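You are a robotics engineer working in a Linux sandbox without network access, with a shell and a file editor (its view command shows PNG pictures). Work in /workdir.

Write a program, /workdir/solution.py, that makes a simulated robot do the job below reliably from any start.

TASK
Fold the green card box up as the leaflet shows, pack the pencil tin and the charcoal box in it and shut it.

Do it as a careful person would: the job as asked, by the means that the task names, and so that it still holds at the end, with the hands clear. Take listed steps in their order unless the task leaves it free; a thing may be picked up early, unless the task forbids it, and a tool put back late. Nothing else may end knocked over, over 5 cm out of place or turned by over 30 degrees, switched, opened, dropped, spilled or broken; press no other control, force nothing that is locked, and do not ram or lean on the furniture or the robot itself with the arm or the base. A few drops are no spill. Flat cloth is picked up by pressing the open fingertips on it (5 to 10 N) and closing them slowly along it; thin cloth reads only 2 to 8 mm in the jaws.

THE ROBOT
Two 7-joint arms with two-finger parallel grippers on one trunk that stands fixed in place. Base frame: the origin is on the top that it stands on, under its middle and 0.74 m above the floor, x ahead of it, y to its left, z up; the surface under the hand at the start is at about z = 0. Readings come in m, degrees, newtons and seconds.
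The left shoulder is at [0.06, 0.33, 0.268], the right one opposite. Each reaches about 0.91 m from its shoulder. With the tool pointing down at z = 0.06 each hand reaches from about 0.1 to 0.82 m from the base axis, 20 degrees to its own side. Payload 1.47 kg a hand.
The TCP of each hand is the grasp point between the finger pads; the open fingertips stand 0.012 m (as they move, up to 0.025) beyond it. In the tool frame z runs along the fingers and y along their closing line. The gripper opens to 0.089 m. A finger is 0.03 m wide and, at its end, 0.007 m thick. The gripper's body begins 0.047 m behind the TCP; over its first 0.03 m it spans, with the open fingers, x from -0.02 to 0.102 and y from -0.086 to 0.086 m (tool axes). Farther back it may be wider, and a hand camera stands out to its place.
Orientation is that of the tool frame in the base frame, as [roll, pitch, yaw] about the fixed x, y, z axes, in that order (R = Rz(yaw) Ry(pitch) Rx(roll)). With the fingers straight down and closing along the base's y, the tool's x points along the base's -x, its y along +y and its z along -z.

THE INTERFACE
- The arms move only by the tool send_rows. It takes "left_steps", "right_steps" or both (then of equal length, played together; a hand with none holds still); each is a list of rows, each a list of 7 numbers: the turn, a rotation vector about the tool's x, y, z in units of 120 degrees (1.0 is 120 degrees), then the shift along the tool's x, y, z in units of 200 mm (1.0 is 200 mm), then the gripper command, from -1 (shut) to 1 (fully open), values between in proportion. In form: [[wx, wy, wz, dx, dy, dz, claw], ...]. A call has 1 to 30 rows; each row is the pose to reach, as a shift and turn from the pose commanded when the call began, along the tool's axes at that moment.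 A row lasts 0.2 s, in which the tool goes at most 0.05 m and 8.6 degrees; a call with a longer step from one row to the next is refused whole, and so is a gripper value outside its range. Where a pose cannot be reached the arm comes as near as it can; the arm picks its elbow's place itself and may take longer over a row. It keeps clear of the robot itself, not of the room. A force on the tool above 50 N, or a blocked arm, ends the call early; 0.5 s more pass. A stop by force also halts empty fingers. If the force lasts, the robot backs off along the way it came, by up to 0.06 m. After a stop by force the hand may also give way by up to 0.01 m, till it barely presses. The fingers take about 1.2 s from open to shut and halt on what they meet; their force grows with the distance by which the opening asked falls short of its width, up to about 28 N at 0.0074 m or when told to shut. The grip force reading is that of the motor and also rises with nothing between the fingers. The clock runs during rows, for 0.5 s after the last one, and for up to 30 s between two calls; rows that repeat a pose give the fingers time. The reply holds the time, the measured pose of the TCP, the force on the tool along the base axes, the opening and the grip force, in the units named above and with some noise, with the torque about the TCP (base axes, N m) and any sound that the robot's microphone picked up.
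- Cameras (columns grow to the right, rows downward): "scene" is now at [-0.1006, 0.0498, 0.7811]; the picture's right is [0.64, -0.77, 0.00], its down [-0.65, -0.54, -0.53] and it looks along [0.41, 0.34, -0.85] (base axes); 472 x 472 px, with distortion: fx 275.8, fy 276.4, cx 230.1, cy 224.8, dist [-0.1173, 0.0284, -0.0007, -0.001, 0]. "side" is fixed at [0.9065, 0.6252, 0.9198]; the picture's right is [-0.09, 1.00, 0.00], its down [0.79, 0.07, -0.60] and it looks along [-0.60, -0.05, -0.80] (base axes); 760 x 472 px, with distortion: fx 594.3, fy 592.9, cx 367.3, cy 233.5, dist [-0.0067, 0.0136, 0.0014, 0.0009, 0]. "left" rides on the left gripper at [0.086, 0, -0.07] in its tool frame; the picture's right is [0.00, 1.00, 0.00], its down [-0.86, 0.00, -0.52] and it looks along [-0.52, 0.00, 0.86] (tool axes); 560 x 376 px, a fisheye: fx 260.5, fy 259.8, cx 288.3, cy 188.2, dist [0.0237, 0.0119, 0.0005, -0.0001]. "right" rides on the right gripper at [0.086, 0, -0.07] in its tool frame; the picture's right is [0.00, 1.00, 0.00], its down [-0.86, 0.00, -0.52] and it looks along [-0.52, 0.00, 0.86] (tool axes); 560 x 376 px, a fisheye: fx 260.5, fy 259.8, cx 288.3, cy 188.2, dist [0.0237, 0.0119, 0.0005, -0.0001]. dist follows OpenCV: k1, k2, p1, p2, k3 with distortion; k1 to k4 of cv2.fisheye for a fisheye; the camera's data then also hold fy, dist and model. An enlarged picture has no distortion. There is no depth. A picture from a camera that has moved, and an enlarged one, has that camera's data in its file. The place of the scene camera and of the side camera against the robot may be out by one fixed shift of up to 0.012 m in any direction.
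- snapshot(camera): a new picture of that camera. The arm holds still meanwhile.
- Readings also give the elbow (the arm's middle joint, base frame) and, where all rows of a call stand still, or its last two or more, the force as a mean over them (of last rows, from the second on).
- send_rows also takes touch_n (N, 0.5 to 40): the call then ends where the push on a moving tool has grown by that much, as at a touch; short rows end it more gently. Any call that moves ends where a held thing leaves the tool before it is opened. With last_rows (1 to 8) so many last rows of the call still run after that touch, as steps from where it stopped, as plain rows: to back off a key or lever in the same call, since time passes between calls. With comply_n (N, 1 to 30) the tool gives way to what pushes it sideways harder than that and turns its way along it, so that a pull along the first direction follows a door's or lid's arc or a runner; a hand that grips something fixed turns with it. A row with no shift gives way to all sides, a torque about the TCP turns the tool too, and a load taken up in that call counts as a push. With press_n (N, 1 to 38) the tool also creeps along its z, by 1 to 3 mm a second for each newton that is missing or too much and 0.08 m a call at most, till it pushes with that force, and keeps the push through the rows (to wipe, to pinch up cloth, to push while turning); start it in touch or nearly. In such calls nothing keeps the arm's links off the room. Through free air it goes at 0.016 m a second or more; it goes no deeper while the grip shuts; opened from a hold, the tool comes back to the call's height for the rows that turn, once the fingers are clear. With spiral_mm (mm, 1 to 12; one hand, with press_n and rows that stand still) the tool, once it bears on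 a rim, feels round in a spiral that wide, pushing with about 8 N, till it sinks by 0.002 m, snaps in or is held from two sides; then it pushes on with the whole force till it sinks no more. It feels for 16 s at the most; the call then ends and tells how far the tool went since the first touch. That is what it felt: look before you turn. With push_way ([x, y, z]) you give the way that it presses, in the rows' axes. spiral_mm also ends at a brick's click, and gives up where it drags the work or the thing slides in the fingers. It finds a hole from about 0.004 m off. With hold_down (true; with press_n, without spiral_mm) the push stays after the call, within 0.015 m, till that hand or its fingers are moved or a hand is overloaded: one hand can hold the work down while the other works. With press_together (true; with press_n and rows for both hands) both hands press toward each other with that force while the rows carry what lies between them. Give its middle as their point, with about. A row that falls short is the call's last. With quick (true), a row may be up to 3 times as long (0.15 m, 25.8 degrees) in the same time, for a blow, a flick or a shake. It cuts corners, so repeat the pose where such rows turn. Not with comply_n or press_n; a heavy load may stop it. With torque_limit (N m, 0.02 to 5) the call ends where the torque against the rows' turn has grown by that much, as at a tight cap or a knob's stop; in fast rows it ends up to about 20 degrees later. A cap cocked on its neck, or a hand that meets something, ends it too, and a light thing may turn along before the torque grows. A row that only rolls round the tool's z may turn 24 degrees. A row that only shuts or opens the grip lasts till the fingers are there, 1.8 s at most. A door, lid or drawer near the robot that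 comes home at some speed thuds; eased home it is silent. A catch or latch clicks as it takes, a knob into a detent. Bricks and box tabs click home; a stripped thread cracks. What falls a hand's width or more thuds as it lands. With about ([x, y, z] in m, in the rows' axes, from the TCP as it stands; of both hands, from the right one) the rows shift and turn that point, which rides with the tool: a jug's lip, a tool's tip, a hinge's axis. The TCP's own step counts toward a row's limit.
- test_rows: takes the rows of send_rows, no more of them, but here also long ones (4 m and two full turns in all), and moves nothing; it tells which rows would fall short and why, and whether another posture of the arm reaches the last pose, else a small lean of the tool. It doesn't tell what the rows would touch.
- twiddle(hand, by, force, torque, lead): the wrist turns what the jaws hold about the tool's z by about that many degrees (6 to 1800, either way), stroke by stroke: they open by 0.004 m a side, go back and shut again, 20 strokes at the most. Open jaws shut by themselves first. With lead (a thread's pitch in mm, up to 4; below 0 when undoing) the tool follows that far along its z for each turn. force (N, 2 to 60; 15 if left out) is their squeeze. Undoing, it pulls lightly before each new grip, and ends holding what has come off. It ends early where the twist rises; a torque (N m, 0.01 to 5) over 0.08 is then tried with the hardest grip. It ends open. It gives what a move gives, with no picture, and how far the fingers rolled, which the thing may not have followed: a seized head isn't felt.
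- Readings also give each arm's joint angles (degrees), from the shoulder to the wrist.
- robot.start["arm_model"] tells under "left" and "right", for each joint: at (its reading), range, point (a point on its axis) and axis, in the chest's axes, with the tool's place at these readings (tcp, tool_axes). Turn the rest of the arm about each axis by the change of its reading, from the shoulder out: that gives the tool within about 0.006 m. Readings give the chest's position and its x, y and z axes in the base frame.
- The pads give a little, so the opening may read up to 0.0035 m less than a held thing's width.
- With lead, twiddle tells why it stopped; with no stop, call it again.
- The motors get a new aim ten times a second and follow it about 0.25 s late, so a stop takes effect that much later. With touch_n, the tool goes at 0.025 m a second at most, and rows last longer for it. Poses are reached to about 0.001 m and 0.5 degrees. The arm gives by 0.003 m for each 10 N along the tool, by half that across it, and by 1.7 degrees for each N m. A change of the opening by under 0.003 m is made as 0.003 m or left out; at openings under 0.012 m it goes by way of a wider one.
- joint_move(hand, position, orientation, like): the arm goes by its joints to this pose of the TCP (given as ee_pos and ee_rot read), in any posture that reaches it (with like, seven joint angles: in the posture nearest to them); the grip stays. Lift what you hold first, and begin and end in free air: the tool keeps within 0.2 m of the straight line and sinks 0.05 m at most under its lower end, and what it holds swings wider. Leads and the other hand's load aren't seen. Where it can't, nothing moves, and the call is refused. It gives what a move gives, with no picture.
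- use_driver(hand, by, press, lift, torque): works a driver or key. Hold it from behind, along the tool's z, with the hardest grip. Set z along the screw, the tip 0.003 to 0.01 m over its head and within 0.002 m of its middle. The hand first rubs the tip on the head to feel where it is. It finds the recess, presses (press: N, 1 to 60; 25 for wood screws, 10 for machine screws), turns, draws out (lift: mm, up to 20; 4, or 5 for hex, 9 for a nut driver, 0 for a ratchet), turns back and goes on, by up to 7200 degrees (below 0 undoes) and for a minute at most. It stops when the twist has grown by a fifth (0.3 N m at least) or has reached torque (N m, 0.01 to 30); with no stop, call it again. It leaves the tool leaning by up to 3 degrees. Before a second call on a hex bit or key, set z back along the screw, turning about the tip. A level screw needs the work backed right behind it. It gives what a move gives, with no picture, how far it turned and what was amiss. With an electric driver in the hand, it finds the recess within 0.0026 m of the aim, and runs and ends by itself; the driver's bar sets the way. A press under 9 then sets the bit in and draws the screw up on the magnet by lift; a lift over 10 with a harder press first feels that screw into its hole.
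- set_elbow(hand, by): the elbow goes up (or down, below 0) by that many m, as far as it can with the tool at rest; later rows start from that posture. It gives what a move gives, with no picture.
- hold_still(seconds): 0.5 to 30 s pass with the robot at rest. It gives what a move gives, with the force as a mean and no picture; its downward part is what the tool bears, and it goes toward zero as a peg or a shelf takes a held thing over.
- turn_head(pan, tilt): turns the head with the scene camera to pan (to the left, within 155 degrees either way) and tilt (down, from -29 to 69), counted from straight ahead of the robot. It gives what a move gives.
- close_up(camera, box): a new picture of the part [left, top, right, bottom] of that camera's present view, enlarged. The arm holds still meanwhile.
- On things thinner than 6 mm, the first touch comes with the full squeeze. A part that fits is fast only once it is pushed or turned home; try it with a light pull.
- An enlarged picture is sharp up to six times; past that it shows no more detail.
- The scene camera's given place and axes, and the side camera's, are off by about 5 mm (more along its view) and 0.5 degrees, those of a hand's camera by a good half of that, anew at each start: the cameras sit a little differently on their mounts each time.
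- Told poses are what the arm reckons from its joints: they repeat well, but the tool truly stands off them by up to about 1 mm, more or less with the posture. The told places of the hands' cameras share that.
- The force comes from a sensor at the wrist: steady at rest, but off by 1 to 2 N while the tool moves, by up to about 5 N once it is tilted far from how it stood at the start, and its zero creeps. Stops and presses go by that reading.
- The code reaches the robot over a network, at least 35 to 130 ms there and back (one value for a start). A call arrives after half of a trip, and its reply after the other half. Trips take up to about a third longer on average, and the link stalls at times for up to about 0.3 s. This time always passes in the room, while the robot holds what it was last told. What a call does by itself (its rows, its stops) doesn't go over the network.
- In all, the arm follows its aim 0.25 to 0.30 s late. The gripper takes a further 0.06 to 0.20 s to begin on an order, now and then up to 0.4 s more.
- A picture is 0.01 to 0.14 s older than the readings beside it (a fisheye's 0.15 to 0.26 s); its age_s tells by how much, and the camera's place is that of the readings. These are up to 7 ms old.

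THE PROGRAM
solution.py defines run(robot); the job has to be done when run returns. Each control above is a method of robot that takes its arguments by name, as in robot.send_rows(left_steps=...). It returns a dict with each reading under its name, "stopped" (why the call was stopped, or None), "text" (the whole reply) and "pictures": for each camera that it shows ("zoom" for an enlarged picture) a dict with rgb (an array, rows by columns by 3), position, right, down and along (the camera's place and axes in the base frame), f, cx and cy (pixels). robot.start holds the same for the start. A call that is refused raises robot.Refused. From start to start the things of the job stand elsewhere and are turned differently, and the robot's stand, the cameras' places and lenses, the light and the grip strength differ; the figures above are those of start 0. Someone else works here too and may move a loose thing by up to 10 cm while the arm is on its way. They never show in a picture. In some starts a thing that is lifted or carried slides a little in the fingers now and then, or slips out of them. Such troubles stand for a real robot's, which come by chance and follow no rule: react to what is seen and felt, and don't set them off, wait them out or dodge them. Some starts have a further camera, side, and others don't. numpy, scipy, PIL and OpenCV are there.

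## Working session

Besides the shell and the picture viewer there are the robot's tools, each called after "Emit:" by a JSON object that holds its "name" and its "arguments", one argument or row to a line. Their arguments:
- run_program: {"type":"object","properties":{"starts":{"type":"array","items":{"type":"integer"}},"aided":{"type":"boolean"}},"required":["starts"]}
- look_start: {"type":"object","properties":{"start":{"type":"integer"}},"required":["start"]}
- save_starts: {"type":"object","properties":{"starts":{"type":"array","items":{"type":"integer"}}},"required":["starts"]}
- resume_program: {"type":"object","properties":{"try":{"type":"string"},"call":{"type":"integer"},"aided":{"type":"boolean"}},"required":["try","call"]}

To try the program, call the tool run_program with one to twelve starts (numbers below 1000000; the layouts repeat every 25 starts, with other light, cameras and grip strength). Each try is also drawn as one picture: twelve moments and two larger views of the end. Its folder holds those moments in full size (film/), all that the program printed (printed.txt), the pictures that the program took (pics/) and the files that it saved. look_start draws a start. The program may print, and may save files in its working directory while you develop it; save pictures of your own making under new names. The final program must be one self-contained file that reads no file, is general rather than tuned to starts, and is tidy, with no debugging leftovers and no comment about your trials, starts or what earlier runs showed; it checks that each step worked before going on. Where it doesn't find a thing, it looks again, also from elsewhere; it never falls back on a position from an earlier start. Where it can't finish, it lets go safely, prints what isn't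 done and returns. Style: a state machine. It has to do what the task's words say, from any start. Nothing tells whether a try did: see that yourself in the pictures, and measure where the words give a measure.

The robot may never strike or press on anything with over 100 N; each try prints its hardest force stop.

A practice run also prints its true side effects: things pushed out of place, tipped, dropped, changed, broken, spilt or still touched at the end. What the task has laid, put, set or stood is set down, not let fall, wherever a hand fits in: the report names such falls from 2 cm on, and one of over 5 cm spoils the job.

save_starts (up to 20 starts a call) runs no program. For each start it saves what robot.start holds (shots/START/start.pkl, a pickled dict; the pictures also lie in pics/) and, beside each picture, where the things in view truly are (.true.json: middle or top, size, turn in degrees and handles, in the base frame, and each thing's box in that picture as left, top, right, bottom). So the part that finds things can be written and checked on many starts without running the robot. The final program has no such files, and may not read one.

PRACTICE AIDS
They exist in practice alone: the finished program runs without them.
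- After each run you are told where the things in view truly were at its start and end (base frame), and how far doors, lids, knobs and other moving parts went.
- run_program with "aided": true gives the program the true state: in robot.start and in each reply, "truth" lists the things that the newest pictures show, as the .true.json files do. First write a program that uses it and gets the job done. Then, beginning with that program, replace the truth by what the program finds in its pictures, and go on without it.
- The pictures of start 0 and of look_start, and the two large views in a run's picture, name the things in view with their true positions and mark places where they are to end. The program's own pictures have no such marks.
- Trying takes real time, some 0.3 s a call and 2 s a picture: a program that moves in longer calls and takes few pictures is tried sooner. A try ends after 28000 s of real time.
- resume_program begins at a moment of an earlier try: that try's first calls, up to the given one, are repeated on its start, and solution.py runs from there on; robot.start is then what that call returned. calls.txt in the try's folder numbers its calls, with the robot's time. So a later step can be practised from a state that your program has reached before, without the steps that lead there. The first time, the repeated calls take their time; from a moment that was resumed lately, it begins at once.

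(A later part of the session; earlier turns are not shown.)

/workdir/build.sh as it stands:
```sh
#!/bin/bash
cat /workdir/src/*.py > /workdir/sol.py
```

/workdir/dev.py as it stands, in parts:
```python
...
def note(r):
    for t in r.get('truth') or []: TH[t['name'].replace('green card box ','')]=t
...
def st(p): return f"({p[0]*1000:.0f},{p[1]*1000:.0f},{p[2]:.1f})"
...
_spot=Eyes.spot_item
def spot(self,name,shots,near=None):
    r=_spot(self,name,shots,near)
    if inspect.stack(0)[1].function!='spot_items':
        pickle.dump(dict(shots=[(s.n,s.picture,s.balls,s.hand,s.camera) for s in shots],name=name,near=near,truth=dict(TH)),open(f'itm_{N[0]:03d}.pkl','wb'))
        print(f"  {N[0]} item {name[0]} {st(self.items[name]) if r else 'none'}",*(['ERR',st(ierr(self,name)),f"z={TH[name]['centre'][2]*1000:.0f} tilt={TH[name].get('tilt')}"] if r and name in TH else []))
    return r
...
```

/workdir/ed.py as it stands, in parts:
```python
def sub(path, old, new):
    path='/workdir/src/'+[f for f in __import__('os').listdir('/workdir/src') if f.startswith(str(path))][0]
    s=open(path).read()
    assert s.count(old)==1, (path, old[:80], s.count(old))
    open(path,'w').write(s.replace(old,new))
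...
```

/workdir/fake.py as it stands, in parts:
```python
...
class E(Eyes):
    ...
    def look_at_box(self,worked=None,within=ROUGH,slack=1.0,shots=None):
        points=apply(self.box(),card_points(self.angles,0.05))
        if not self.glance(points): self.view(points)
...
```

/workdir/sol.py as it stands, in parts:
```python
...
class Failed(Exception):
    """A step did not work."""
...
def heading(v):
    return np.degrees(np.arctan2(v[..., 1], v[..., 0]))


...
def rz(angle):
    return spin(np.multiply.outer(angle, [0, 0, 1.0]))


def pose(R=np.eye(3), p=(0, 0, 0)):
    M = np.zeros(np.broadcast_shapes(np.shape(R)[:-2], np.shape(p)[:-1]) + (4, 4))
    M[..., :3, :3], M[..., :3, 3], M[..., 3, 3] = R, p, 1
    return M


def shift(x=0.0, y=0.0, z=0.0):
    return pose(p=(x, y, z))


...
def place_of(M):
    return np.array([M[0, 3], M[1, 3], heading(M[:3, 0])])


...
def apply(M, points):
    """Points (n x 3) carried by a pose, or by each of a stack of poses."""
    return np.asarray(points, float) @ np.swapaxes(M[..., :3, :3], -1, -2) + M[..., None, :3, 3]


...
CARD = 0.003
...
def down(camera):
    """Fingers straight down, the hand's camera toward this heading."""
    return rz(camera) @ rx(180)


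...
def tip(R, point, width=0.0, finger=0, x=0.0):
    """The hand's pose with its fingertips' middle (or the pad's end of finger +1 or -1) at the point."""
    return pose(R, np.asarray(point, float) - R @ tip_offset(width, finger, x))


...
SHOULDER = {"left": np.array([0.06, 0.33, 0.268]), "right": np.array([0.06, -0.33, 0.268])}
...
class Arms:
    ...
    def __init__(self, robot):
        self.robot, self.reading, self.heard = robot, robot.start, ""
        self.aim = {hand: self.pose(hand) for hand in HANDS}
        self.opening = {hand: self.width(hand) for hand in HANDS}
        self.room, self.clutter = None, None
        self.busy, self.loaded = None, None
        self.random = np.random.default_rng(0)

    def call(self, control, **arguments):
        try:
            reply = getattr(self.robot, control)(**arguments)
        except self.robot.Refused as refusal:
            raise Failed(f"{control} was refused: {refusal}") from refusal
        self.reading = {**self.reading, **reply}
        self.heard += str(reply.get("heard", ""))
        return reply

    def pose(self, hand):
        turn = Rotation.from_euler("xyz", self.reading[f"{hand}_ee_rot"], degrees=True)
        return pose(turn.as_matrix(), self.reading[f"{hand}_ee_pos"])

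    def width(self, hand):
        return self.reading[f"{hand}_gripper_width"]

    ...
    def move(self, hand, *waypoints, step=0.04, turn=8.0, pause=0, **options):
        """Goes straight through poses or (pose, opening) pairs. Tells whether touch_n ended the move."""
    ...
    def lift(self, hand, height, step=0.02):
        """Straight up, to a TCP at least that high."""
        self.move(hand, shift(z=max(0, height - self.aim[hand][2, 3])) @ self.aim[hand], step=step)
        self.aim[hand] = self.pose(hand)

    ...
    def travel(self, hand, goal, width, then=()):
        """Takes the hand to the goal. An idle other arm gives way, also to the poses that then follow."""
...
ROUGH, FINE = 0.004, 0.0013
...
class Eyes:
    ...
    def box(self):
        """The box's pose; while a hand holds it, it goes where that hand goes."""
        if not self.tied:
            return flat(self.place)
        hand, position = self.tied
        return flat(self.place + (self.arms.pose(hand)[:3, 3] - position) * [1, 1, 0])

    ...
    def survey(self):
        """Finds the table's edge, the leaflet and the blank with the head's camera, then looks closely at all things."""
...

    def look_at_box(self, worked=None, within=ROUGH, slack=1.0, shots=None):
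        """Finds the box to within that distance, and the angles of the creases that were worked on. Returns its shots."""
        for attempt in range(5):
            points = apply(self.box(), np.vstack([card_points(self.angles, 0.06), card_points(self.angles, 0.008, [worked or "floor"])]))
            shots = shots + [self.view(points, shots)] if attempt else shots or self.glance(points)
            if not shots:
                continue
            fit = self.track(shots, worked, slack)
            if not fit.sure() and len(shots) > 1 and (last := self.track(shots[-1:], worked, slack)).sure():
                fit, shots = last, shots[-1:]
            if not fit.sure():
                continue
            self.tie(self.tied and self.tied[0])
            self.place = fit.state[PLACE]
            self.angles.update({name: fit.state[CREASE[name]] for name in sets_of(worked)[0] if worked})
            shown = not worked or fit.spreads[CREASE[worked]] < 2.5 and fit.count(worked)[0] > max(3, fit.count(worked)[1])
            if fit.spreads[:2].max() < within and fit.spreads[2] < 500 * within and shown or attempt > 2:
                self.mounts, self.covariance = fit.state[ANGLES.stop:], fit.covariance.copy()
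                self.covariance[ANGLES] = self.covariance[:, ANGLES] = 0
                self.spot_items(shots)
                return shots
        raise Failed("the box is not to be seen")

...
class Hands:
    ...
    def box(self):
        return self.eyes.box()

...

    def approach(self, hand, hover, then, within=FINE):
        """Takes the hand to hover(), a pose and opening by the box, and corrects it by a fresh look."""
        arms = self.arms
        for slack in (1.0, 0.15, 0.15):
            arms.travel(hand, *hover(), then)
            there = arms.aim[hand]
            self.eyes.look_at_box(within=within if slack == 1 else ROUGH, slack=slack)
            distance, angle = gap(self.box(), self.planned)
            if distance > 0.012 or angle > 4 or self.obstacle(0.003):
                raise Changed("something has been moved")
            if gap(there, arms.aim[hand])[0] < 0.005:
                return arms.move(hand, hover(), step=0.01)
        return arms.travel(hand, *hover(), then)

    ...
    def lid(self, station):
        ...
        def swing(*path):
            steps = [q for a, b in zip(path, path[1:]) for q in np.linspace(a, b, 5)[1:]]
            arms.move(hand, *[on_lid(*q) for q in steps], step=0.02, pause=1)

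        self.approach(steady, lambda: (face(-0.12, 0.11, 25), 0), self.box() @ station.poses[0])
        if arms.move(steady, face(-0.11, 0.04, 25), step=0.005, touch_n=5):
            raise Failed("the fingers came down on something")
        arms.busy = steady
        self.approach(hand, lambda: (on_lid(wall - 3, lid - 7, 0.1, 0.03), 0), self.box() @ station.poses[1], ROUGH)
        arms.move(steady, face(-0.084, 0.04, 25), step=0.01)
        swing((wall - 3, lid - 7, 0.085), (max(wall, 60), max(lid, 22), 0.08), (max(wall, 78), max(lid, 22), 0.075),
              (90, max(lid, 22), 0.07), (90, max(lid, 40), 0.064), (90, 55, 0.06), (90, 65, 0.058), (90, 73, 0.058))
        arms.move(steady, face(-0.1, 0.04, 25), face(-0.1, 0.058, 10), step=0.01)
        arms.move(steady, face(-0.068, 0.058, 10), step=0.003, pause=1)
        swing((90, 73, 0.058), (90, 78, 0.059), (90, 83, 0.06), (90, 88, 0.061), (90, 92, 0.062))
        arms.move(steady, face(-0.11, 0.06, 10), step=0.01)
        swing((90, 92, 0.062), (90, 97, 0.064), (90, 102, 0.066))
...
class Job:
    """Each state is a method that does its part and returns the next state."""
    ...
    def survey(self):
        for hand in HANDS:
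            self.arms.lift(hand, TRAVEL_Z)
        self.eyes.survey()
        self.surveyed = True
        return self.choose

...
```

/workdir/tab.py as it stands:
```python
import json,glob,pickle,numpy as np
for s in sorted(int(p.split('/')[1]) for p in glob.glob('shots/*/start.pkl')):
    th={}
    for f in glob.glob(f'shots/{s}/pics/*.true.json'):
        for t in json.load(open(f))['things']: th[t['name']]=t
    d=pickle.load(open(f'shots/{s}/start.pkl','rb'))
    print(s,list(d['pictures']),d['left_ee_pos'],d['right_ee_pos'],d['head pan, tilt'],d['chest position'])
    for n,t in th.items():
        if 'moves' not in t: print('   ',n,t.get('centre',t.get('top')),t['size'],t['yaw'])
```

```bash
cd /workdir; cat dev.py; cat ed.py; cat lg.sh; cat fk.py; sed -n 1,200p fake.py; ls runs | tail -8; cat solution.py
```

```text
"""development wrapper: logging, aided eyes, pickles for resuming"""
import sys,os,pickle,time,inspect,traceback
sys.path.insert(0,'/workdir')
import numpy as np, sol
from sol import *
from geo import boxpose
np.set_printoptions(precision=3,suppress=True,linewidth=250)
TH={}; N=[0]; JOB=[None]; T0=time.time()
NAME={'lid flap':'flap','right lid wing':'right wing','left lid wing':'left wing'}
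def note(r):
    for t in r.get('truth') or []: TH[t['name'].replace('green card box ','')]=t
def true_angles(): return {NAME.get(n,n):t['now'] for n,t in TH.items() if 'now' in t}
def true_place():
    c,a=boxpose(TH); y=TH['green card box']['yaw']; a=np.degrees(a)
    return np.array([*c,y+np.clip(wrap(a-y),-.5,.5)])
def pl(t): return np.array([*t['centre'][:2],t['yaw']])
ab=lambda n:''.join(w[0] for w in n.split()).upper()
last={}
def changed():
    out=[]
    for n,v in sorted(true_angles().items()):
        if abs(v-last.get(n,0))>0.9: out.append(f'{ab(n)}={v:.0f}'); last[n]=v
    return ' '.join(out)
def st(p): return f"({p[0]*1000:.0f},{p[1]*1000:.0f},{p[2]:.1f})"
_call=Arms.call
def call(self,control,**k):
    r=_call(self,control,**k); N[0]+=1; note(r)
    fr=[f for f in inspect.stack(0) if f.filename.endswith('sol.py')]
    who=[f for f in fr if f.function not in('call','move','wait','grip','lift','follow','arrive','shot','straighten','glance','<listcomp>')]
    tag='<'.join(f.function for f in who[:2])+f':{who[0].lineno}' if who else ''
    h=[x for x in HANDS if x+'_steps' in k]; s=f"  {N[0]} t={self.reading['time']:.0f} {control[:4]} {tag}"
    if h: LAST[0]=h[0]
    h=LAST[0]; j=JOB[0]
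    if j and j.eyes.place is not None and control in('send_rows','hold_still'):
        Bi=np.linalg.inv(j.eyes.box()); M=self.pose(h); w=self.width(h); t=apply(Bi@M,[tip_offset(w)])[0]*1000
        el=norm(posture(h,M,w)[0]-self.balls(h)[0]).max()*1000
        s+=f" {h[0]} tip={np.round(t,1)} F={np.round(Bi[:3,:3]@self.force(h),1)} w={w*1000:.1f}"+(f" el={el:.0f}" if el>40 else '')
        if self.busy and self.busy!=h: s+=f" O={np.round(Bi[:3,:3]@self.force(self.busy)).astype(int)}"
    if TH: s+=' '+changed()
    for kk in r:
        if 'out of reach' in kk or kk=='heard': s+=f' !!{kk[:30]} {str(r[kk])[:30]}'
    if r.get('stopped') and 'as much as' not in r['stopped']: s+=' STOP '+r['stopped'][11:90]
    print(s); return r
LAST=['left']
Arms.call=call
_shot=Eyes.shot
def shot(self,camera):
    s=_shot(self,camera); s.n=N[0]; return s
Eyes.shot=shot
_track=Eyes.track
def track(self,shots,worked,slack):
    t=time.process_time(); before=(self.state(),self.covariance.copy()); fit=_track(self,shots,worked,slack)
    pickle.dump(dict(shots=[(s.n,s.picture,s.balls,s.hand) for s in shots],prior=before,worked=worked,slack=slack,truth=dict(TH),fit=fit.state),open(f'trk_{N[0]:03d}_{len(shots)}.pkl','wb'))
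    print(f"  {N[0]} trk {''.join((s.hand or 's')[0] for s in shots)} {st(fit.state)} n={fit.found.sum()} f={fit.found.mean():.2f} sd={fit.spreads[:2].max()*1000:.1f},{fit.spreads[2]:.2f}",*[f"{ab(w)}={fit.state[CREASE[w]]:.0f}~{fit.spreads[CREASE[w]]:.1f}{tuple(map(int,fit.count(w)))}" for w in (sol.sets_of(worked)[0][:2] if worked else [])],f"{time.process_time()-t:.0f}s")
    return fit
Eyes.track=track
_look=Eyes.look_at_box
def look(self,*a,**k):
    r=_look(self,*a,**k)
    if TH:
        d=place_of(np.linalg.inv(flat(true_place()))@self.box()); ta=true_angles()
        print(f"  {N[0]} ERR {st(d)}",*[f"{ab(n)}{self.angles[n]-v:+.0f}" for n,v in ta.items() if abs(self.angles[n]-v)>3.5],*[n[0]+st(ierr(self,n)) for n in self.loose() if n in TH and norm(ierr(self,n)[:2])>.005])
    return r
Eyes.look_at_box=look
def ierr(e,n):
    d=place_of(np.linalg.inv(flat(pl(TH[n])))@flat(e.items[n])); d[2]=(d[2]+90)%180-90; return d
_spot=Eyes.spot_item
def spot(self,name,shots,near=None):
    r=_spot(self,name,shots,near)
    if inspect.stack(0)[1].function!='spot_items':
        pickle.dump(dict(shots=[(s.n,s.picture,s.balls,s.hand,s.camera) for s in shots],name=name,near=near,truth=dict(TH)),open(f'itm_{N[0]:03d}.pkl','wb'))
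        print(f"  {N[0]} item {name[0]} {st(self.items[name]) if r else 'none'}",*(['ERR',st(ierr(self,name)),f"z={TH[name]['centre'][2]*1000:.0f} tilt={TH[name].get('tilt')}"] if r and name in TH else []))
    return r
Eyes.spot_item=spot
def dump(job,state):
    a=job.arms; keepers=(a.robot,a.reading); a.robot=None; a.reading={k:v for k,v in a.reading.items() if k!='pictures'}
    pickle.dump((job,state.__name__,N[0],dict(TH)),open(f'job_{N[0]:03d}.pkl','wb')); a.robot,a.reading=keepers
def main(robot,eyes=None,resume=None,until=None,tries=None,hook=None):
    note(robot.start)
    if eyes: sol.Eyes=eyes
    if tries: sol.TRIES=tries
    if resume:
        job,name,N[0],th=pickle.load(open(resume,'rb')); TH.update({**th,**TH}); job.arms.robot=robot; state=getattr(job,name)
    else: job=Job(robot); state=job.survey
    JOB[0]=job
    if hook: state=hook(job) or state
    while state:
        name=state.__name__; S=job.hands.station
        if name=='choose': dump(job,state)
        elif S and name in('crease','pack','shift_box','clear'):
            print(f"# {N[0]} t={job.arms.reading['time']:.0f} {name} {job.hands.obstacle() or ''} [{S.name}] v{[x.needs[0].points[0].tolist() for x in STAGES[S.name]].index(S.stage.needs[0].points[0].tolist())} by {S.hands[1]} room={S.room*1000:.0f} at {st(place_of(job.eyes.box()))}"+(f" -> {st(S.place)}" if len(S.route)>1 else ''))
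        if until and until in job.done: break
        try:
            state=state()
            if name=='check': print('# OK',S.name,round(job.eyes.angles[S.name]),*(['true',round(true_angles().get(S.name,-1))] if TH else []))
        except Failed as f:
            print(f'# TROUBLE at {N[0]} in {name}:',f); state=job.after(f)
        except Exception:
            print('# CRASH',traceback.format_exc()[-900:]); break
    print('# END missing',sum(job.remaining(),[]),f"t={job.arms.reading['time']:.0f} calls={N[0]} wall={time.time()-T0:.0f} cpu={time.process_time():.0f}")
def quiet(robot,**k):
    """full log to a file, only the headlines to the report"""
    import io,contextlib
    with open('log.txt','w',buffering=1) as f, contextlib.redirect_stdout(f): main(robot,**k)
    L=[l.strip() for l in open('log.txt') if l.startswith(('# TROUBLE','# END','# CRASH'))]
    print('\n'.join(L[-5:]))
def sub(path, old, new):
    path='/workdir/src/'+[f for f in __import__('os').listdir('/workdir/src') if f.startswith(str(path))][0]
    s=open(path).read()
    assert s.count(old)==1, (path, old[:80], s.count(old))
    open(path,'w').write(s.replace(old,new))
def cut(path, a, b, new):
    path='/workdir/src/'+[f for f in __import__('os').listdir('/workdir/src') if f.startswith(str(path))][0]
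    s=open(path).read()
    assert s.count(a)==1, (path, a, s.count(a))
    i=s.index(a); j=s.index(b,i) if b else len(s)
    open(path,'w').write(s[:i]+new+s[j:])
#!/bin/bash
# lg.sh run from to : calls of a log; lg.sh run : headlines
if [ -z "$2" ]; then grep '^#' /workdir/runs/$1/log.txt | sed 's/ room=/ r/; s/^# //' | cut -c1-130; else awk -v a=$2 -v b=$3 '{n=($1=="#")?last:$1; last=n; if(n>=a&&n<=b) print}' /workdir/runs/$1/log.txt | sed 's/  */ /g; s/ send / /; s/<crease//; s/\[ /[/g; s/ \]/]/g' | cut -c1-${4:-150}; fi
"""resume a job pickle on the kinematic stand-in"""
import sys,pickle,os; sys.path.insert(0,'/workdir')
import dev; from dev import *; from geo import truth
src=open('/workdir/fake.py').read().split("r=Fake(")[0]; exec(src)
def load(path):
    job,name,n,th=pickle.load(open(path,'rb')); TH.update(th); N[0]=n
    r=Fake(0); r.r=dict(job.arms.reading); r.r={k:v for k,v in r.r.items() if k not in('truth','heard') and 'reach' not in k}; r.r['stopped']=None; r.M={h:job.arms.pose(h) for h in HANDS}; job.arms.robot=r; JOB[0]=job
    job.eyes.__class__=E
    return job
"""kinematic stand-in for the robot, to catch plain bugs"""
import sys,pickle,os; sys.path.insert(0,'/workdir')
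import dev; from dev import *; from geo import truth
class Fake:
    class Refused(Exception): pass
    def __init__(s,n):
        s.start=pickle.load(open(f'shots/{n}/start.pkl','rb')); s.start['truth']=list(truth(n).values()); s.r={k:v for k,v in s.start.items() if k not in('pictures','truth')}
        s.M={h:pose(Rotation.from_euler('xyz',s.r[h+'_ee_rot'],degrees=True).as_matrix(),s.r[h+'_ee_pos']) for h in HANDS}
    def hold_still(s,seconds): return dict(s.r)
    def set_elbow(s,hand,by): s.r[hand+"_joint angles"]=solve(hand,s.M[hand])*MIRROR[hand]; return dict(s.r)
    def snapshot(s,camera): return dict(s.r,pictures=s.start['pictures'])
    def send_rows(s,**k):
        for h in HANDS:
            if h+'_steps' in k:
                R=np.array(k[h+'_steps']); P=[s.M[h]]+[s.M[h]@pose(spin(r[:3]*120),r[3:6]*.2) for r in R]
                for a,b in zip(P,P[1:]): assert gap(a,b)[0]<.05 and gap(a,b)[1]<8.6,gap(a,b)
                q=np.array(s.r[h+'_joint angles'])*MIRROR[h]
                for M in P: q=solve(h,M,q)
                s.r[h+'_joint angles']=q*MIRROR[h]
                M=s.M[h]=P[-1]; w=(R[-1,6]+1)*.0445; s.r['time']+=.2*len(R)+.6
                who=[f.function for f in inspect.stack(0)]
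                if w<.001 and 'take_wall' in who: w=.003
                if w<.001 and (JOB[0].arms.loaded or 'pick' in who): w=.04
                F=[0,0,26] if 'press_n' in k else [0,0,0]
                if 'fold' in who or 'front_wall' in who: F=s.M[h][:3,1]*5*np.sign(dot(s.M[h][:3,1],M[:3,3]-apply(JOB[0].eyes.box(),[(0,.235*('wing' in JOB[0].hands.station.name),0)])[0]))
                s.r.update({h+'_ee_pos':M[:3,3],h+'_ee_rot':Rotation.from_matrix(M[:3,:3]).as_euler('xyz',degrees=True),h+'_gripper_width':w,h+'_elbow':posture(h,M,w)[0][2],h+'_ft_force':F})
        return dict(s.r)
class E(Eyes):
    def survey(self):
        from offl import nominal_room
        c=TH['green card box']['centre']; s=1 if (c[1]<0 or c[0]<0.1) else 0
        self.arms.room=nominal_room(s,TH,None); self.place=true_place(); self.items={n:pl(TH[n]) for n in ITEMS}
    def look_at_box(self,worked=None,within=ROUGH,slack=1.0,shots=None):
        points=apply(self.box(),card_points(self.angles,0.05))
        if not self.glance(points): self.view(points)
    def spot_item(self,*a): return True
r=Fake(int(sys.argv[1])); os.makedirs('/tmp/fk',exist_ok=True); os.chdir('/tmp/fk'); dev.main(r,eyes=E,tries=2)
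068_start2
068_start6
068_start7
069_start0
070_start0
070_start10
070_start2
070_start7
import sys; sys.path.insert(0,'/workdir'); import dev
def run(robot): dev.quiet(robot,tries=4)
```

```bash
cd /workdir; export OMP_NUM_THREADS=1 OPENBLAS_NUM_THREADS=1; grep -h END runs/070*/log.txt; python - <<'E'
from ed import *
s=open('dev.py').read()
s=s.replace("def spot(self,name,shots,near=None):\n    r=_spot(self,name,shots,near)","def spot(self,name,shots,near=None,*a):\n    r=_spot(self,name,shots,near,*a)")
open('dev.py','w').write(s)
s=open('fake.py').read()
s=s.replace("def look_at_box(self,worked=None,within=ROUGH,slack=1.0,shots=None):","def look_at_box(self,worked=None,within=ROUGH,slack=1.0,shots=None,views=4):")
open('fake.py','w').write(s)
sub(55,'''    def look_at_box(self, worked=None, within=ROUGH, slack=1.0, shots=None):
        """Finds the box to within that distance, and the angles of the creases that were worked on. Returns its shots."""
        for attempt in range(5):''','''    def look_at_box(self, worked=None, within=ROUGH, slack=1.0, shots=None, views=4):
        """Finds the box to within that distance, and the angles of the creases that were worked on. Returns its shots.
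        Without further views it only makes the best of what the hands see from where they are."""
        for attempt in range(views + 1):''')
sub(55,'''        raise Failed("the box is not to be seen")''','''        if views:
            raise Failed("the box is not to be seen")
        return shots''')
sub(60,'''    def approach(self, hand, hover, then, within=FINE):''','''    def approach(self, hand, hover, then, within=FINE, views=4):''')
sub(60,'''self.eyes.look_at_box(within=within if slack == 1 else ROUGH, slack=slack)''','''self.eyes.look_at_box(within=within if slack == 1 else ROUGH, slack=slack, views=views)''')
sub(60,'''0.1, 0.03), 0), self.box() @ station.poses[1], ROUGH)''','''0.1, 0.03), 0), self.box() @ station.poses[1], ROUGH, views=0)''')
sub(40,'''        self.robot, self.reading, self.heard = robot, robot.start, ""''','''        self.robot, self.reading = robot, robot.start''')
sub(40,'''        self.heard += str(reply.get("heard", ""))\n''','')
E
./build.sh; (for n in 5 4; do timeout 280 python fake.py $n | grep '^#' | sed 's/ room=/ r/' | cut -c1-120 > /tmp/f$n.txt; done) & (for n in 1 13; do timeout 280 python fake.py $n | grep '^#'| sed 's/ room=/ r/' | cut -c1-120 > /tmp/f$n.txt; done); wait; for n in 5 4 1 13; do echo == $n; grep -v '^# OK' /tmp/f$n.txt; done
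```

```text
# END missing [] t=1014 calls=527 wall=1105 cpu=85
# END missing ['lid'] t=1088 calls=525 wall=1241 cpu=156
# END missing [] t=1019 calls=524 wall=1098 cpu=101
# END missing [] t=984 calls=488 wall=1100 cpu=111
== 5
# 2 t=2 clear charcoal box [right side] v1 by right r24 at (16,558,-176.8) -> (406,-202,-176.8)
# 24 t=49 shift_box  [right side] v1 by right r24 at (16,558,-176.8) -> (406,-202,-176.8)
# 35 t=67 shift_box  [right side] v1 by right r24 at (16,488,-176.8) -> (406,-202,-176.8)
# TROUBLE at 35 in shift_box: no hand can draw the blank along its way
# 38 t=68 shift_box  [right side] v1 by right r24 at (16,488,-176.8) -> (406,-202,-176.8)
# TROUBLE at 38 in shift_box: no hand can draw the blank along its way
# END missing ['right side', 'left side', 'right back ear', 'left back ear', 'right front ear', 'left front ear', 'front
== 4
# 2 t=2 clear charcoal box [left side] v1 by right r0 at (12,-157,-167.0) -> (202,-450,-167.0)
# 19 t=34 shift_box  [left side] v1 by right r0 at (12,-157,-167.0) -> (202,-450,-167.0)
# TROUBLE at 19 in shift_box: no hand can draw the blank along its way
# 28 t=46 shift_box  [left side] v1 by right r0 at (12,-157,-167.0) -> (202,-450,-167.0)
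# TROUBLE at 28 in shift_box: no hand can draw the blank along its way
# END missing ['right side', 'left side', 'right back ear', 'left back ear', 'right front ear', 'left front ear', 'front
== 1
# 2 t=2 clear pencil tin [left side] v1 by left r2 at (122,-154,-173.3) -> (152,-31,-173.3)
# TROUBLE at 5 in clear: the right arm finds no clear way
# 9 t=10 clear pencil tin [left side] v0 by left r4 at (122,-154,-173.3) -> (265,299,-173.3)
# 26 t=43 shift_box  [left side] v0 by left r4 at (122,-154,-173.3) -> (265,299,-173.3)
# 40 t=63 shift_box  [left side] v0 by left r4 at (122,-84,-173.3) -> (265,299,-173.3)
# 53 t=82 shift_box  [left side] v0 by left r4 at (122,-14,-173.3) -> (265,299,-173.3)
# 64 t=98 shift_box  [left side] v0 by left r4 at (112,56,-173.3) -> (265,299,-173.3)
# 84 t=130 shift_box  [left side] v0 by left r4 at (112,136,-173.3) -> (265,299,-173.3)
# TROUBLE at 84 in shift_box: the left arm finds nowhere to rest
# END missing ['right side', 'left side', 'right back ear', 'left back ear', 'right front ear', 'left front ear', 'front
== 13
# 2 t=2 shift_box  [left side] v0 by left r14 at (289,440,147.0) -> (292,460,147.0)
# 12 t=20 crease  [left side] v0 by left r14 at (292,460,147.0)
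# TROUBLE at 15 in crease: the left arm finds nowhere to rest
# 18 t=25 crease  [left side] v0 by left r14 at (292,460,147.0)
# 46 t=71 clear pencil tin [right side] v0 by left r24 at (292,460,147.0) -> (392,480,132.0)
# 64 t=109 shift_box  [right side] v0 by left r24 at (292,460,147.0) -> (392,480,132.0)
# 75 t=129 crease  [right side] v0 by left r24 at (392,480,132.0)
# 102 t=167 crease  [left back ear] v0 by left r17 at (392,480,132.0)
# 127 t=205 crease  [right back ear] v0 by left r17 at (392,480,132.0)
# 148 t=229 crease  [right front ear] v0 by left r24 at (392,480,132.0)
# 171 t=261 crease  [left front ear] v0 by left r24 at (392,480,132.0)
# 184 t=279 crease  [front wall] v0 by left r18 at (392,480,132.0)
# 212 t=328 shift_box  [left wing] v0 by left r24 at (392,480,132.0) -> (472,606,139.5)
# 224 t=345 crease  [left wing] v0 by left r24 at (472,606,139.5)
# 247 t=384 crease  [right wing] v0 by left r17 at (472,606,139.5)
# 271 t=418 shift_box  [flap] v0 by right r17 at (472,606,139.5) -> (498,552,139.5)
# 284 t=440 crease  [flap] v0 by right r17 at (498,552,139.5)
# 311 t=484 shift_box  [back wall] v0 by right r12 at (498,552,139.5) -> (398,506,147.0)
# 322 t=503 crease  [back wall] v0 by right r12 at (398,506,147.0)
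# 343 t=538 pack  [pencil tin] v0 by left r24 at (398,506,147.0)
# 364 t=580 pack  [charcoal box] v0 by left r24 at (398,506,147.0)
# TROUBLE at 374 in pack: the right arm finds no clear way
# 383 t=609 pack  [charcoal box] v0 by left r24 at (398,506,147.0)
# 398 t=638 pack  [charcoal box] v0 by left r24 at (398,506,147.0)
# TROUBLE at 401 in pack: the right arm finds nowhere to rest
# END missing ['charcoal box', 'lid'] t=645 calls=403 wall=170 cpu=171
```

```bash
cd /workdir; python tab.py 2>/dev/null | head -40; cat offl.py | head -40
```

```text
0 ['scene', 'right', 'left', 'side'] [0.362, 0.4954, 0.3226] [0.5208, 0.014, 0.239] [39.9, 57.7] [0.0, 0.0001, 0.268]
    green card box [0.382, 0.464, 0.002] [0.173, 0.163, 0.003] 139.0
    pencil tin [0.565, 0.709, 0.009] [0.128, 0.044, 0.017] -103.0
    green card box inside [0.381, 0.463, 0.003] [0.146, 0.126] 139.0
    charcoal box [0.085, 0.18, 0.009] [0.115, 0.038, 0.018] 90.0
    green card box leaflet [0.55, 0.288, 0.133] [0.42, 0.193, 0.265] -133.0
1 ['scene', 'right', 'left', 'side'] [0.3882, -0.0521, 0.2881] [0.0686, -0.7307, 0.2867] [-29.7, 71.7] [0.0001, -0.0001, 0.2681]
    green card box [0.122, -0.154, 0.002] [0.173, 0.163, 0.003] -173.0
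    pencil tin [0.03, 0.145, 0.009] [0.128, 0.044, 0.017] -52.0
    green card box inside [0.122, -0.156, 0.003] [0.146, 0.126] -173.0
    charcoal box [0.04, -0.566, 0.009] [0.115, 0.038, 0.018] 146.0
    green card box leaflet [0.414, -0.231, 0.133] [0.42, 0.193, 0.265] -85.0
2 ['scene', 'right', 'left', 'side'] [0.4324, 0.473, 0.254] [0.3889, 0.0483, 0.316] [35.7, 55.3] [-0.0002, 0.0001, 0.268]
    green card box [0.345, 0.404, 0.002] [0.173, 0.163, 0.003] 107.0
    pencil tin [0.608, 0.625, 0.009] [0.128, 0.044, 0.017] -2.0
    green card box inside [0.343, 0.404, 0.003] [0.146, 0.126] 107.0
    charcoal box [0.135, 0.136, 0.009] [0.115, 0.038, 0.018] -134.0
    green card box leaflet [0.568, 0.146, 0.133] [0.42, 0.193, 0.265] -118.0
4 ['scene', 'right', 'left', 'side'] [0.4538, -0.0888, 0.2927] [0.4447, -0.4611, 0.2717] [-34.9, 68.4] [-0.0, -0.0, 0.2681]
    green card box [0.012, -0.157, 0.002] [0.173, 0.163, 0.003] -167.0
    pencil tin [0.162, 0.143, 0.009] [0.128, 0.044, 0.017] 80.0
    green card box inside [0.013, -0.159, 0.003] [0.146, 0.126] -167.0
    charcoal box [0.026, -0.557, 0.009] [0.115, 0.038, 0.018] 13.0
    green card box leaflet [0.395, -0.135, 0.133] [0.42, 0.193, 0.265] -83.0
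5 ['scene', 'right', 'left', 'side'] [0.0685, 0.7305, 0.3011] [0.4629, 0.0014, 0.2667] [65.3, 67.8] [0.0, -0.0001, 0.2679]
    green card box [0.016, 0.558, 0.002] [0.173, 0.163, 0.003] -177.0
    pencil tin [0.021, 0.814, 0.009] [0.128, 0.044, 0.017] 29.0
    green card box inside [0.016, 0.556, 0.003] [0.146, 0.126] -177.0
    charcoal box [0.08, 0.156, 0.009] [0.115, 0.038, 0.018] -84.0
    green card box leaflet [0.363, 0.364, 0.133] [0.42, 0.193, 0.265] -80.0
6 ['scene', 'right', 'left', 'side'] [0.0685, 0.7303, 0.2483] [0.4586, 0.0629, 0.2606] [32.7, 60.6] [0.0001, -0.0, 0.268]
    green card box [0.297, 0.447, 0.002] [0.173, 0.163, 0.003] 127.0
    pencil tin [0.553, 0.568, 0.009] [0.128, 0.044, 0.017] -126.0
    green card box inside [0.295, 0.446, 0.003] [0.146, 0.126] 127.0
    charcoal box [0.081, 0.094, 0.009] [0.115, 0.038, 0.018] -56.0
    green card box leaflet [0.448, 0.115, 0.133] [0.42, 0.193, 0.265] -143.0
7 ['scene', 'right', 'left', 'side'] [0.3644, 0.526, 0.3332] [0.4628, 0.0097, 0.3133] [30.5, 62.3] [-0.0001, -0.0001, 0.268]
    green card box [0.32, 0.384, 0.002] [0.173, 0.163, 0.003] 133.0
    pencil tin [0.557, 0.573, 0.009] [0.128, 0.044, 0.017] -114.0
    green card box inside [0.319, 0.383, 0.003] [0.146, 0.126] 133.0
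import sys,glob,time,pickle; sys.path.insert(0,'/workdir')
from sol import *
from geo import truth
np.set_printoptions(precision=3,suppress=True,linewidth=200)
ALL=sorted(int(p.split('/')[-2]) for p in glob.glob('/workdir/shots/*/start.pkl'))
def pl(t): return np.array([*t['centre'][:2],t['yaw']])
def nominal_table(s):
    if s%25 in(1,4,5): return flat((-0.12,0,-90))
    return flat((0.06,0.33,-135))@shift(0,-0.088)
def nominal_room(s,th,st):
    tb=nominal_table(s); L=flat(pl(th['leaflet']))
    P=[apply(L,rectangle(.42,.193)),apply(flat(pl(th['green card box'])),rectangle(.27,.37))]
    P+=[apply(flat(pl(th[n])),rectangle(*ITEMS[n][:2])) for n in ITEMS]+[SHOULDER[h]+rectangle(.12,.12) for h in HANDS]
    r=Room(tb,.75,L); r.covers(np.vstack(P)); return r
def world(s):
    th=truth(s); return nominal_room(s,th,None),th
def st(p): d=p[:2]-[0.06,0.33]; return f"(s{(d[0]+d[1])*70.7:.0f} t{(d[0]-d[1])*70.7:.0f} {p[2]:.0f})"
```

```bash
cd /workdir; export OMP_NUM_THREADS=1 OPENBLAS_NUM_THREADS=1; sed -i "s#os.makedirs('/tmp/fk',exist_ok=True); os.chdir('/tmp/fk'); dev.main(r,eyes=E,tries=2)#D='/tmp/fk/'+sys.argv[1]; os.system(f'rm -rf {D}; mkdir -p {D}'); os.chdir(D); dev.main(r,eyes=E,tries=4)#" fake.py; cat > fakes.sh <<'E'
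#!/bin/bash
# fakes.sh layouts... : run on the kinematic stand-in, two at a time
cd /workdir; export OMP_NUM_THREADS=1 OPENBLAS_NUM_THREADS=1
echo $@ | tr ' ' '\n' | xargs -P2 -I{} sh -c 'timeout 900 python fake.py {} > /tmp/f{}.txt 2>&1'
for n in $@; do echo "== $n" $(grep -c '^# [0-9]' /tmp/f$n.txt) states; grep -E '^# (TROUBLE|CRASH|END)' /tmp/f$n.txt | cut -c1-110; done
E
chmod +x fakes.sh; nohup ./fakes.sh 13 6 8 9 11 12 14 15 16 17 18 19 20 21 22 24 28 > /tmp/fakes.txt 2>&1 &
cat maps.py | head -30
```

```text
import pickle,json,sys
from lib import *
from geo import truth
half=[(0,-184),(31,-184),(31,-187),(64,-187),(64,-184),(80.5,-184),(83,-137),(88,-131),(88,-81),(90.5,-81),(90.5,-137),(123.5,-137),(134,-118),(136,-78),(136,78),(134,117.5),(123.5,135),(90.5,135),(86,131),(83,136),(105,146),(118,162),(123.5,180),(123.5,260),(110,275),(83,277),(77,284),(65,324),(0,324)]
OUT=np.array(half+[(-x,y) for x,y in half[::-1]])/1000
def draw(s):
    st=pickle.load(open(f'shots/{s}/start.pkl','rb')); th=truth(s)
    res=0.004; xr=(-0.35,0.95); yr=(-0.7,1.0)
    im=ortho(st['pictures']['side'],np.eye(4),xr,yr,res,0); im2=ortho(st['pictures']['scene'],np.eye(4),xr,yr,res,0)
    m=im.sum(-1)==0; im[m]=im2[m]; im=im.copy()
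    px=lambda P:np.int32(np.stack([(P[:,0]-xr[0])/res,(yr[1]-P[:,1])/res],1))
    for n,t in th.items():
        R=Rz(t.get('yaw',0))[:2,:2]; c=np.array(t.get('centre',[0,0])[:2])
        if n=='green card box': cv2.polylines(im,[px(OUT@R.T+c)],True,(0,255,0),1)
        elif any(k in n for k in('tin','charcoal','leaflet')):
            a,b_=t['size'][:2]; cv2.polylines(im,[px(np.array([[a,b_],[a,-b_],[-a,-b_],[-a,b_]])/2@R.T+c)],True,(255,255,0) if 'leaf' in n else (0,200,255),1)
    for c,r in(((0.06,0.33),0.063),((0.06,-0.33),0.063),((-0.02,0),0.05),((0.06,0.33),0.71),((0.06,-0.33),0.71)):
        cv2.circle(im,tuple(int(v) for v in px(np.array([c]))[0]),int(r/res),(255,0,255),1)
    cv2.putText(im,str(s),(5,20),0,0.7,(255,255,255),2)
    return im
if __name__=='__main__':
    ims=[draw(int(s)) for s in sys.argv[1:]]
    save('/tmp/a.png',np.vstack([np.hstack(ims[i:i+4]) for i in range(0,len(ims),4)]))
```

```bash
cd /workdir; export OMP_NUM_THREADS=1 OPENBLAS_NUM_THREADS=1; python maps.py 1 4 5 13
```

```text
(no output)
```

View /tmp/a.png

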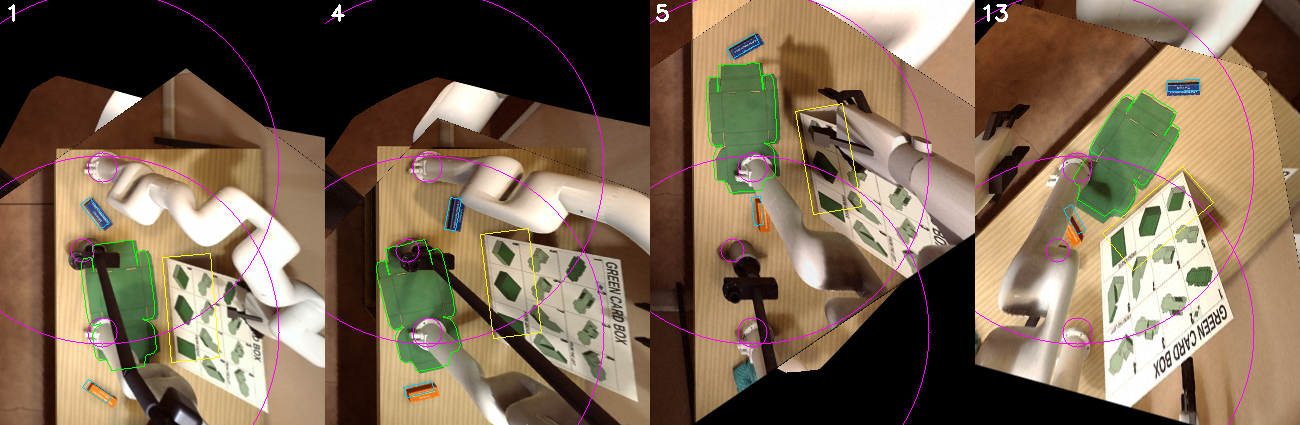

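```bash
cd /workdir; cat > exp_drag.py <<'E'
import dev; from dev import *
def go(robot):
    note(robot.start); job=Job(robot); JOB[0]=job; job.survey(); arms,eyes,H=job.arms,job.eyes,job.hands
    k=int(os.getcwd().split('start')[-1].split('/')[0]) if 'start' in os.getcwd() else 0
    sets={0:[(0.06,8,3),(0.085,8,3),(0.085,12,3),(0.085,8,1)],25:[(0.085,5,3),(0.085,16,3),(0.06,12,3),(0.085,12,6)]}[k]
    out=[]
    for w,F,rate in sets:
        for turn,dx in((-24,0),(24,0)):
            B=eyes.box(); p0=place_of(B); R=down(heading(B[:3,3]-SHOULDER['left'])); spot=apply(B,[(0,0.0,CARD)])[0]
            start=tip(rz(-turn/2)@R,spot,w)
            arms.travel('left',shift(z=0.05)@start,w)
            arms.move('left',shift(z=0.015)@start,step=0.02); arms.move('left',shift(z=-0.004)@start,step=0.004,touch_n=2)
            arms.move('left',pause=8,press_n=F)
            try: arms.move('left',arms.aim['left']@pose(rz(-turn)),turn=rate,pause=1,press_n=F)
            except Failed as f: out.append(str(f)[:80])
            wd=arms.width('left'); arms.lift('left',0.12); eyes.place=p0+[0,0,turn*.6]; eyes.look_at_box(slack=4)
            out.append(f"w={w} F={F} rate={rate} turn={turn} -> {st(place_of(np.linalg.inv(B)@eyes.box()))} wd={wd*1000:.0f}")
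    return out
def run(robot):
    import contextlib
    with open('log.txt','w',buffering=1) as f, contextlib.redirect_stdout(f): out=go(robot)
    print('\n'.join(out))
E
cp solution.py stub_dev.py; echo "import sys; sys.path.insert(0,'/workdir'); from exp_drag import run" > solution.py; ls runs/070_start0 | grep -v pkl; cat /tmp/fakes.txt
```

```text
calls.txt
film
film.png
log.txt
pics
printed.txt
solution.py
```

Emit:
{"name": "run_program", "arguments": {
  "starts": [0,25],
  "aided": true
}}

```text
start 0: the program ran to its end; ended at 122 s after 78 calls; force stops 0; side effects: none; picture: runs/071_start0/film.png
truly, at the start (base frame, m): green card box middle [0.382, 0.464, 0.002], turned 139.0 degrees; pencil tin middle [0.565, 0.709, 0.009], turned -103.0 degrees; green card box inside top [0.381, 0.463, 0.003], turned 139.0 degrees; charcoal box middle [0.085, 0.18, 0.009], turned 90.0 degrees; green card box leaflet middle [0.55, 0.288, 0.133], turned -133.0 degrees; green card box right side middle [0.299, 0.537, 0.002], turned to 0.0 degrees (shut 90.0, open 0.0); green card box front wall middle [0.453, 0.544, 0.002], turned to -0.0 degrees (shut 90.0, open 0.0); green card box back wall middle [0.312, 0.384, 0.002], turned to -0.0 degrees (shut 90.0, open 0.0); green card box right front ear middle [0.37, 0.618, 0.002], turned to -0.0 degrees (shut 90.0, open 0.0); green card box wall top middle [0.471, 0.565, 0.002], turned to -0.0 degrees (shut 90.0, open 0.0); green card box right back ear middle [0.229, 0.458, 0.002], turned to 0.0 degrees (shut 90.0, open 0.0); green card box left side middle [0.466, 0.391, 0.002], turned to 0.0 degrees (shut 90.0, open 0.0); green card box inner wall middle [0.489, 0.585, 0.002],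 turned to 0.0 degrees (shut 90.0, open 0.0); green card box left front ear middle [0.537, 0.471, 0.002], turned to -0.0 degrees (shut 90.0, open 0.0); green card box left back ear middle [0.396, 0.311, 0.002], turned to 0.0 degrees (shut 90.0, open 0.0); green card box left lid wing middle [0.319, 0.239, 0.002], turned to 0.0 degrees (shut 90.0, open 0.0)
truly, at the end (base frame, m): green card box middle [0.379, 0.463, 0.002], turned 139.0 degrees; pencil tin middle [0.565, 0.709, 0.009], turned -103.0 degrees; green card box inside top [0.378, 0.462, 0.003], turned 139.0 degrees; charcoal box middle [0.085, 0.18, 0.009], turned 90.0 degrees; green card box front wall middle [0.449, 0.543, 0.002], turned to 0.0 degrees (shut 90.0, open 0.0); green card box back wall middle [0.309, 0.383, 0.002], turned to 0.0 degrees (shut 90.0, open 0.0); green card box left side middle [0.462, 0.39, 0.002], turned to 0.0 degrees (shut 90.0, open 0.0); green card box right side middle [0.295, 0.537, 0.002], turned to 0.1 degrees (shut 90.0, open 0.0); green card box wall top middle [0.467, 0.564, 0.002], turned to -0.0 degrees (shut 90.0, open 0.0); green card box left front ear middle [0.533, 0.47, 0.002], turned to 0.0 degrees (shut 90.0, open 0.0); green card box right front ear middle [0.366, 0.617, 0.002], turned to 0.0 degrees (shut 90.0, open 0.0); green card box left back ear middle [0.392, 0.31, 0.002], turned to 0.1 degrees (shut 90.0, open 0.0); green card box right back ear middle [0.226, 0.457, 0.002], turned to 0.0 degrees (shut 90.0, open 0.0); green card box inner wall middle [0.486, 0.584, 0.002], turned to -0.0 degrees (shut 90.0, open 0.0); green card box leaflet middle [0.55, 0.288, 0.133], turned -133.0 degrees; green card box lid middle [0.242, 0.307, 0.002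], turned to -0.0 degrees (shut 90.0, open 0.0)
truly, parts that move: green card box right side turns from 90 (shut) to 0 (open) degrees: 0 at the start, 0 to 0.1 on the way, 0.1 at the end; green card box front wall turns from 90 (shut) to 0 (open) degrees: -0 at the start, -0 to -0 on the way, 0 at the end; green card box back wall turns from 90 (shut) to 0 (open) degrees: -0 at the start, -0 to -0 on the way, 0 at the end; green card box right front ear turns from 90 (shut) to 0 (open) degrees: -0 at the start, -0 to -0 on the way, 0 at the end; green card box wall top turns from 90 (shut) to 0 (open) degrees: -0 at the start, -0 to -0 on the way, -0 at the end; green card box right back ear turns from 90 (shut) to 0 (open) degrees: 0 at the start, 0 to 0 on the way, 0 at the end; green card box left side turns from 90 (shut) to 0 (open) degrees: 0 at the start, 0 to 0 on the way, 0 at the end; green card box inner wall turns from 90 (shut) to 0 (open) degrees: 0 at the start, 0 to 0 on the way, -0 at the end
w=0.06 F=8 rate=3 turn=-24 -> (1,-0,0.0) wd=61
w=0.06 F=8 rate=3 turn=24 -> (-0,0,0.1) wd=60
w=0.085 F=8 rate=3 turn=-24 -> (1,0,0.0) wd=86
w=0.085 F=8 rate=3 turn=24 -> (0,1,0.5) wd=86
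w=0.085 F=12 rate=3 turn=-24 -> (1,0,-0.7) wd=87
w=0.085 F=12 rate=3 turn=24 -> (-0,0,0.1) wd=87
w=0.085 F=8 rate=1 turn=-24 -> (1,0,-0.1) wd=86
w=0.085 F=8 rate=1 turn=24 -> (-1,1,0.3) wd=86

start 25: the program ran to its end; ended at 122 s after 75 calls; force stops 0; side effects: none; picture: runs/071_start25/film.png
truly, at the start (base frame, m): green card box middle [0.383, 0.464, 0.002], turned 139.0 degrees; pencil tin middle [0.565, 0.709, 0.009], turned -103.0 degrees; green card box inside top [0.381, 0.463, 0.003], turned 139.0 degrees; charcoal box middle [0.085, 0.18, 0.009], turned 90.0 degrees; green card box front wall middle [0.453, 0.544, 0.002], turned to -0.0 degrees (shut 90.0, open 0.0); green card box wall top middle [0.471, 0.565, 0.002], turned to -0.0 degrees (shut 90.0, open 0.0); green card box left front ear middle [0.537, 0.471, 0.002], turned to -0.0 degrees (shut 90.0, open 0.0); green card box left side middle [0.466, 0.39, 0.002], turned to 0.0 degrees (shut 90.0, open 0.0); green card box leaflet middle [0.55, 0.288, 0.133], turned -133.0 degrees; green card box inner wall middle [0.489, 0.585, 0.002], turned to 0.0 degrees (shut 90.0, open 0.0); green card box right front ear middle [0.37, 0.618, 0.002], turned to -0.0 degrees (shut 90.0, open 0.0); green card box right side middle [0.299, 0.537, 0.002], turned to 0.0 degrees (shut 90.0, open 0.0); green card box back wall middle [0.312, 0.384, 0.002], turned to -0.0 degrees (shut 90.0, open 0.0); green card box left back ear middle [0.396, 0.311, 0.002], turned to 0.0 degrees (shut 90.0, open 0.0); green card box right back ear middle [0.229, 0.458, 0.002], turned to 0.0 degrees (shut 90.0, open 0.0); green card box lid middle [0.246, 0.308, 0.002], turned to 0.0 degrees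 (shut 90.0, open 0.0)
truly, at the end (base frame, m): green card box middle [0.378, 0.463, 0.002], turned 139.0 degrees; pencil tin middle [0.565, 0.709, 0.009], turned -103.0 degrees; green card box inside top [0.377, 0.462, 0.003], turned 139.0 degrees; charcoal box middle [0.085, 0.18, 0.009], turned 90.0 degrees; green card box front wall middle [0.448, 0.543, 0.002], turned to 0.0 degrees (shut 90.0, open 0.0); green card box left side middle [0.462, 0.39, 0.002], turned to 0.1 degrees (shut 90.0, open 0.0); green card box right side middle [0.294, 0.536, 0.002], turned to 0.0 degrees (shut 90.0, open 0.0); green card box back wall middle [0.308, 0.383, 0.002], turned to 0.0 degrees (shut 90.0, open 0.0); green card box wall top middle [0.466, 0.564, 0.002], turned to -0.0 degrees (shut 90.0, open 0.0); green card box left front ear middle [0.532, 0.471, 0.002], turned to -0.0 degrees (shut 90.0, open 0.0); green card box right front ear middle [0.365, 0.617, 0.002], turned to 0.0 degrees (shut 90.0, open 0.0); green card box inner wall middle [0.484, 0.585, 0.002], turned to -0.0 degrees (shut 90.0, open 0.0); green card box left back ear middle [0.392, 0.31, 0.002], turned to 0.1 degrees (shut 90.0, open 0.0); green card box right back ear middle [0.225, 0.456, 0.002], turned to 0.0 degrees (shut 90.0, open 0.0); green card box leaflet middle [0.55, 0.288, 0.133], turned -133.0 degrees; green card box lid middle [0.242, 0.307, 0.002], turned to -0.0 degrees (shut 90.0, open 0.0)
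truly, parts that move: green card box front wall turns from 90 (shut) to 0 (open) degrees: -0 at the start, -0 to -0 on the way, 0 at the end; green card box wall top turns from 90 (shut) to 0 (open) degrees: -0 at the start, -0 to -0 on the way, -0 at the end; green card box left front ear turns from 90 (shut) to 0 (open) degrees: -0 at the start, -0 to -0 on the way, -0 at the end; green card box left side turns from 90 (shut) to 0 (open) degrees: 0 at the start, 0 to 0.1 on the way, 0.1 at the end; green card box inner wall turns from 90 (shut) to 0 (open) degrees: 0 at the start, 0 to 0 on the way, -0 at the end; green card box right front ear turns from 90 (shut) to 0 (open) degrees: -0 at the start, -0 to -0 on the way, 0 at the end; green card box right side turns from 90 (shut) to 0 (open) degrees: 0 at the start, 0 to 0 on the way, 0 at the end; green card box back wall turns from 90 (shut) to 0 (open) degrees: -0 at the start, -0 to -0 on the way, 0 at the end
w=0.085 F=5 rate=3 turn=-24 -> (0,-0,-0.2) wd=86
w=0.085 F=5 rate=3 turn=24 -> (-0,-1,0.3) wd=86
w=0.085 F=16 rate=3 turn=-24 -> (1,1,-0.1) wd=88
w=0.085 F=16 rate=3 turn=24 -> (-1,3,0.9) wd=88
w=0.06 F=12 rate=3 turn=-24 -> (1,-1,-0.8) wd=61
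w=0.06 F=12 rate=3 turn=24 -> (-0,3,0.6) wd=62
send_rows was refused: row 1 steps farther than a row can; nothing moved
w=0.085 F=12 rate=6 turn=-24 -> (0,-3,-0.5) wd=84
w=0.085 F=12 rate=6 turn=24 -> (0,4,0.4) wd=86
```

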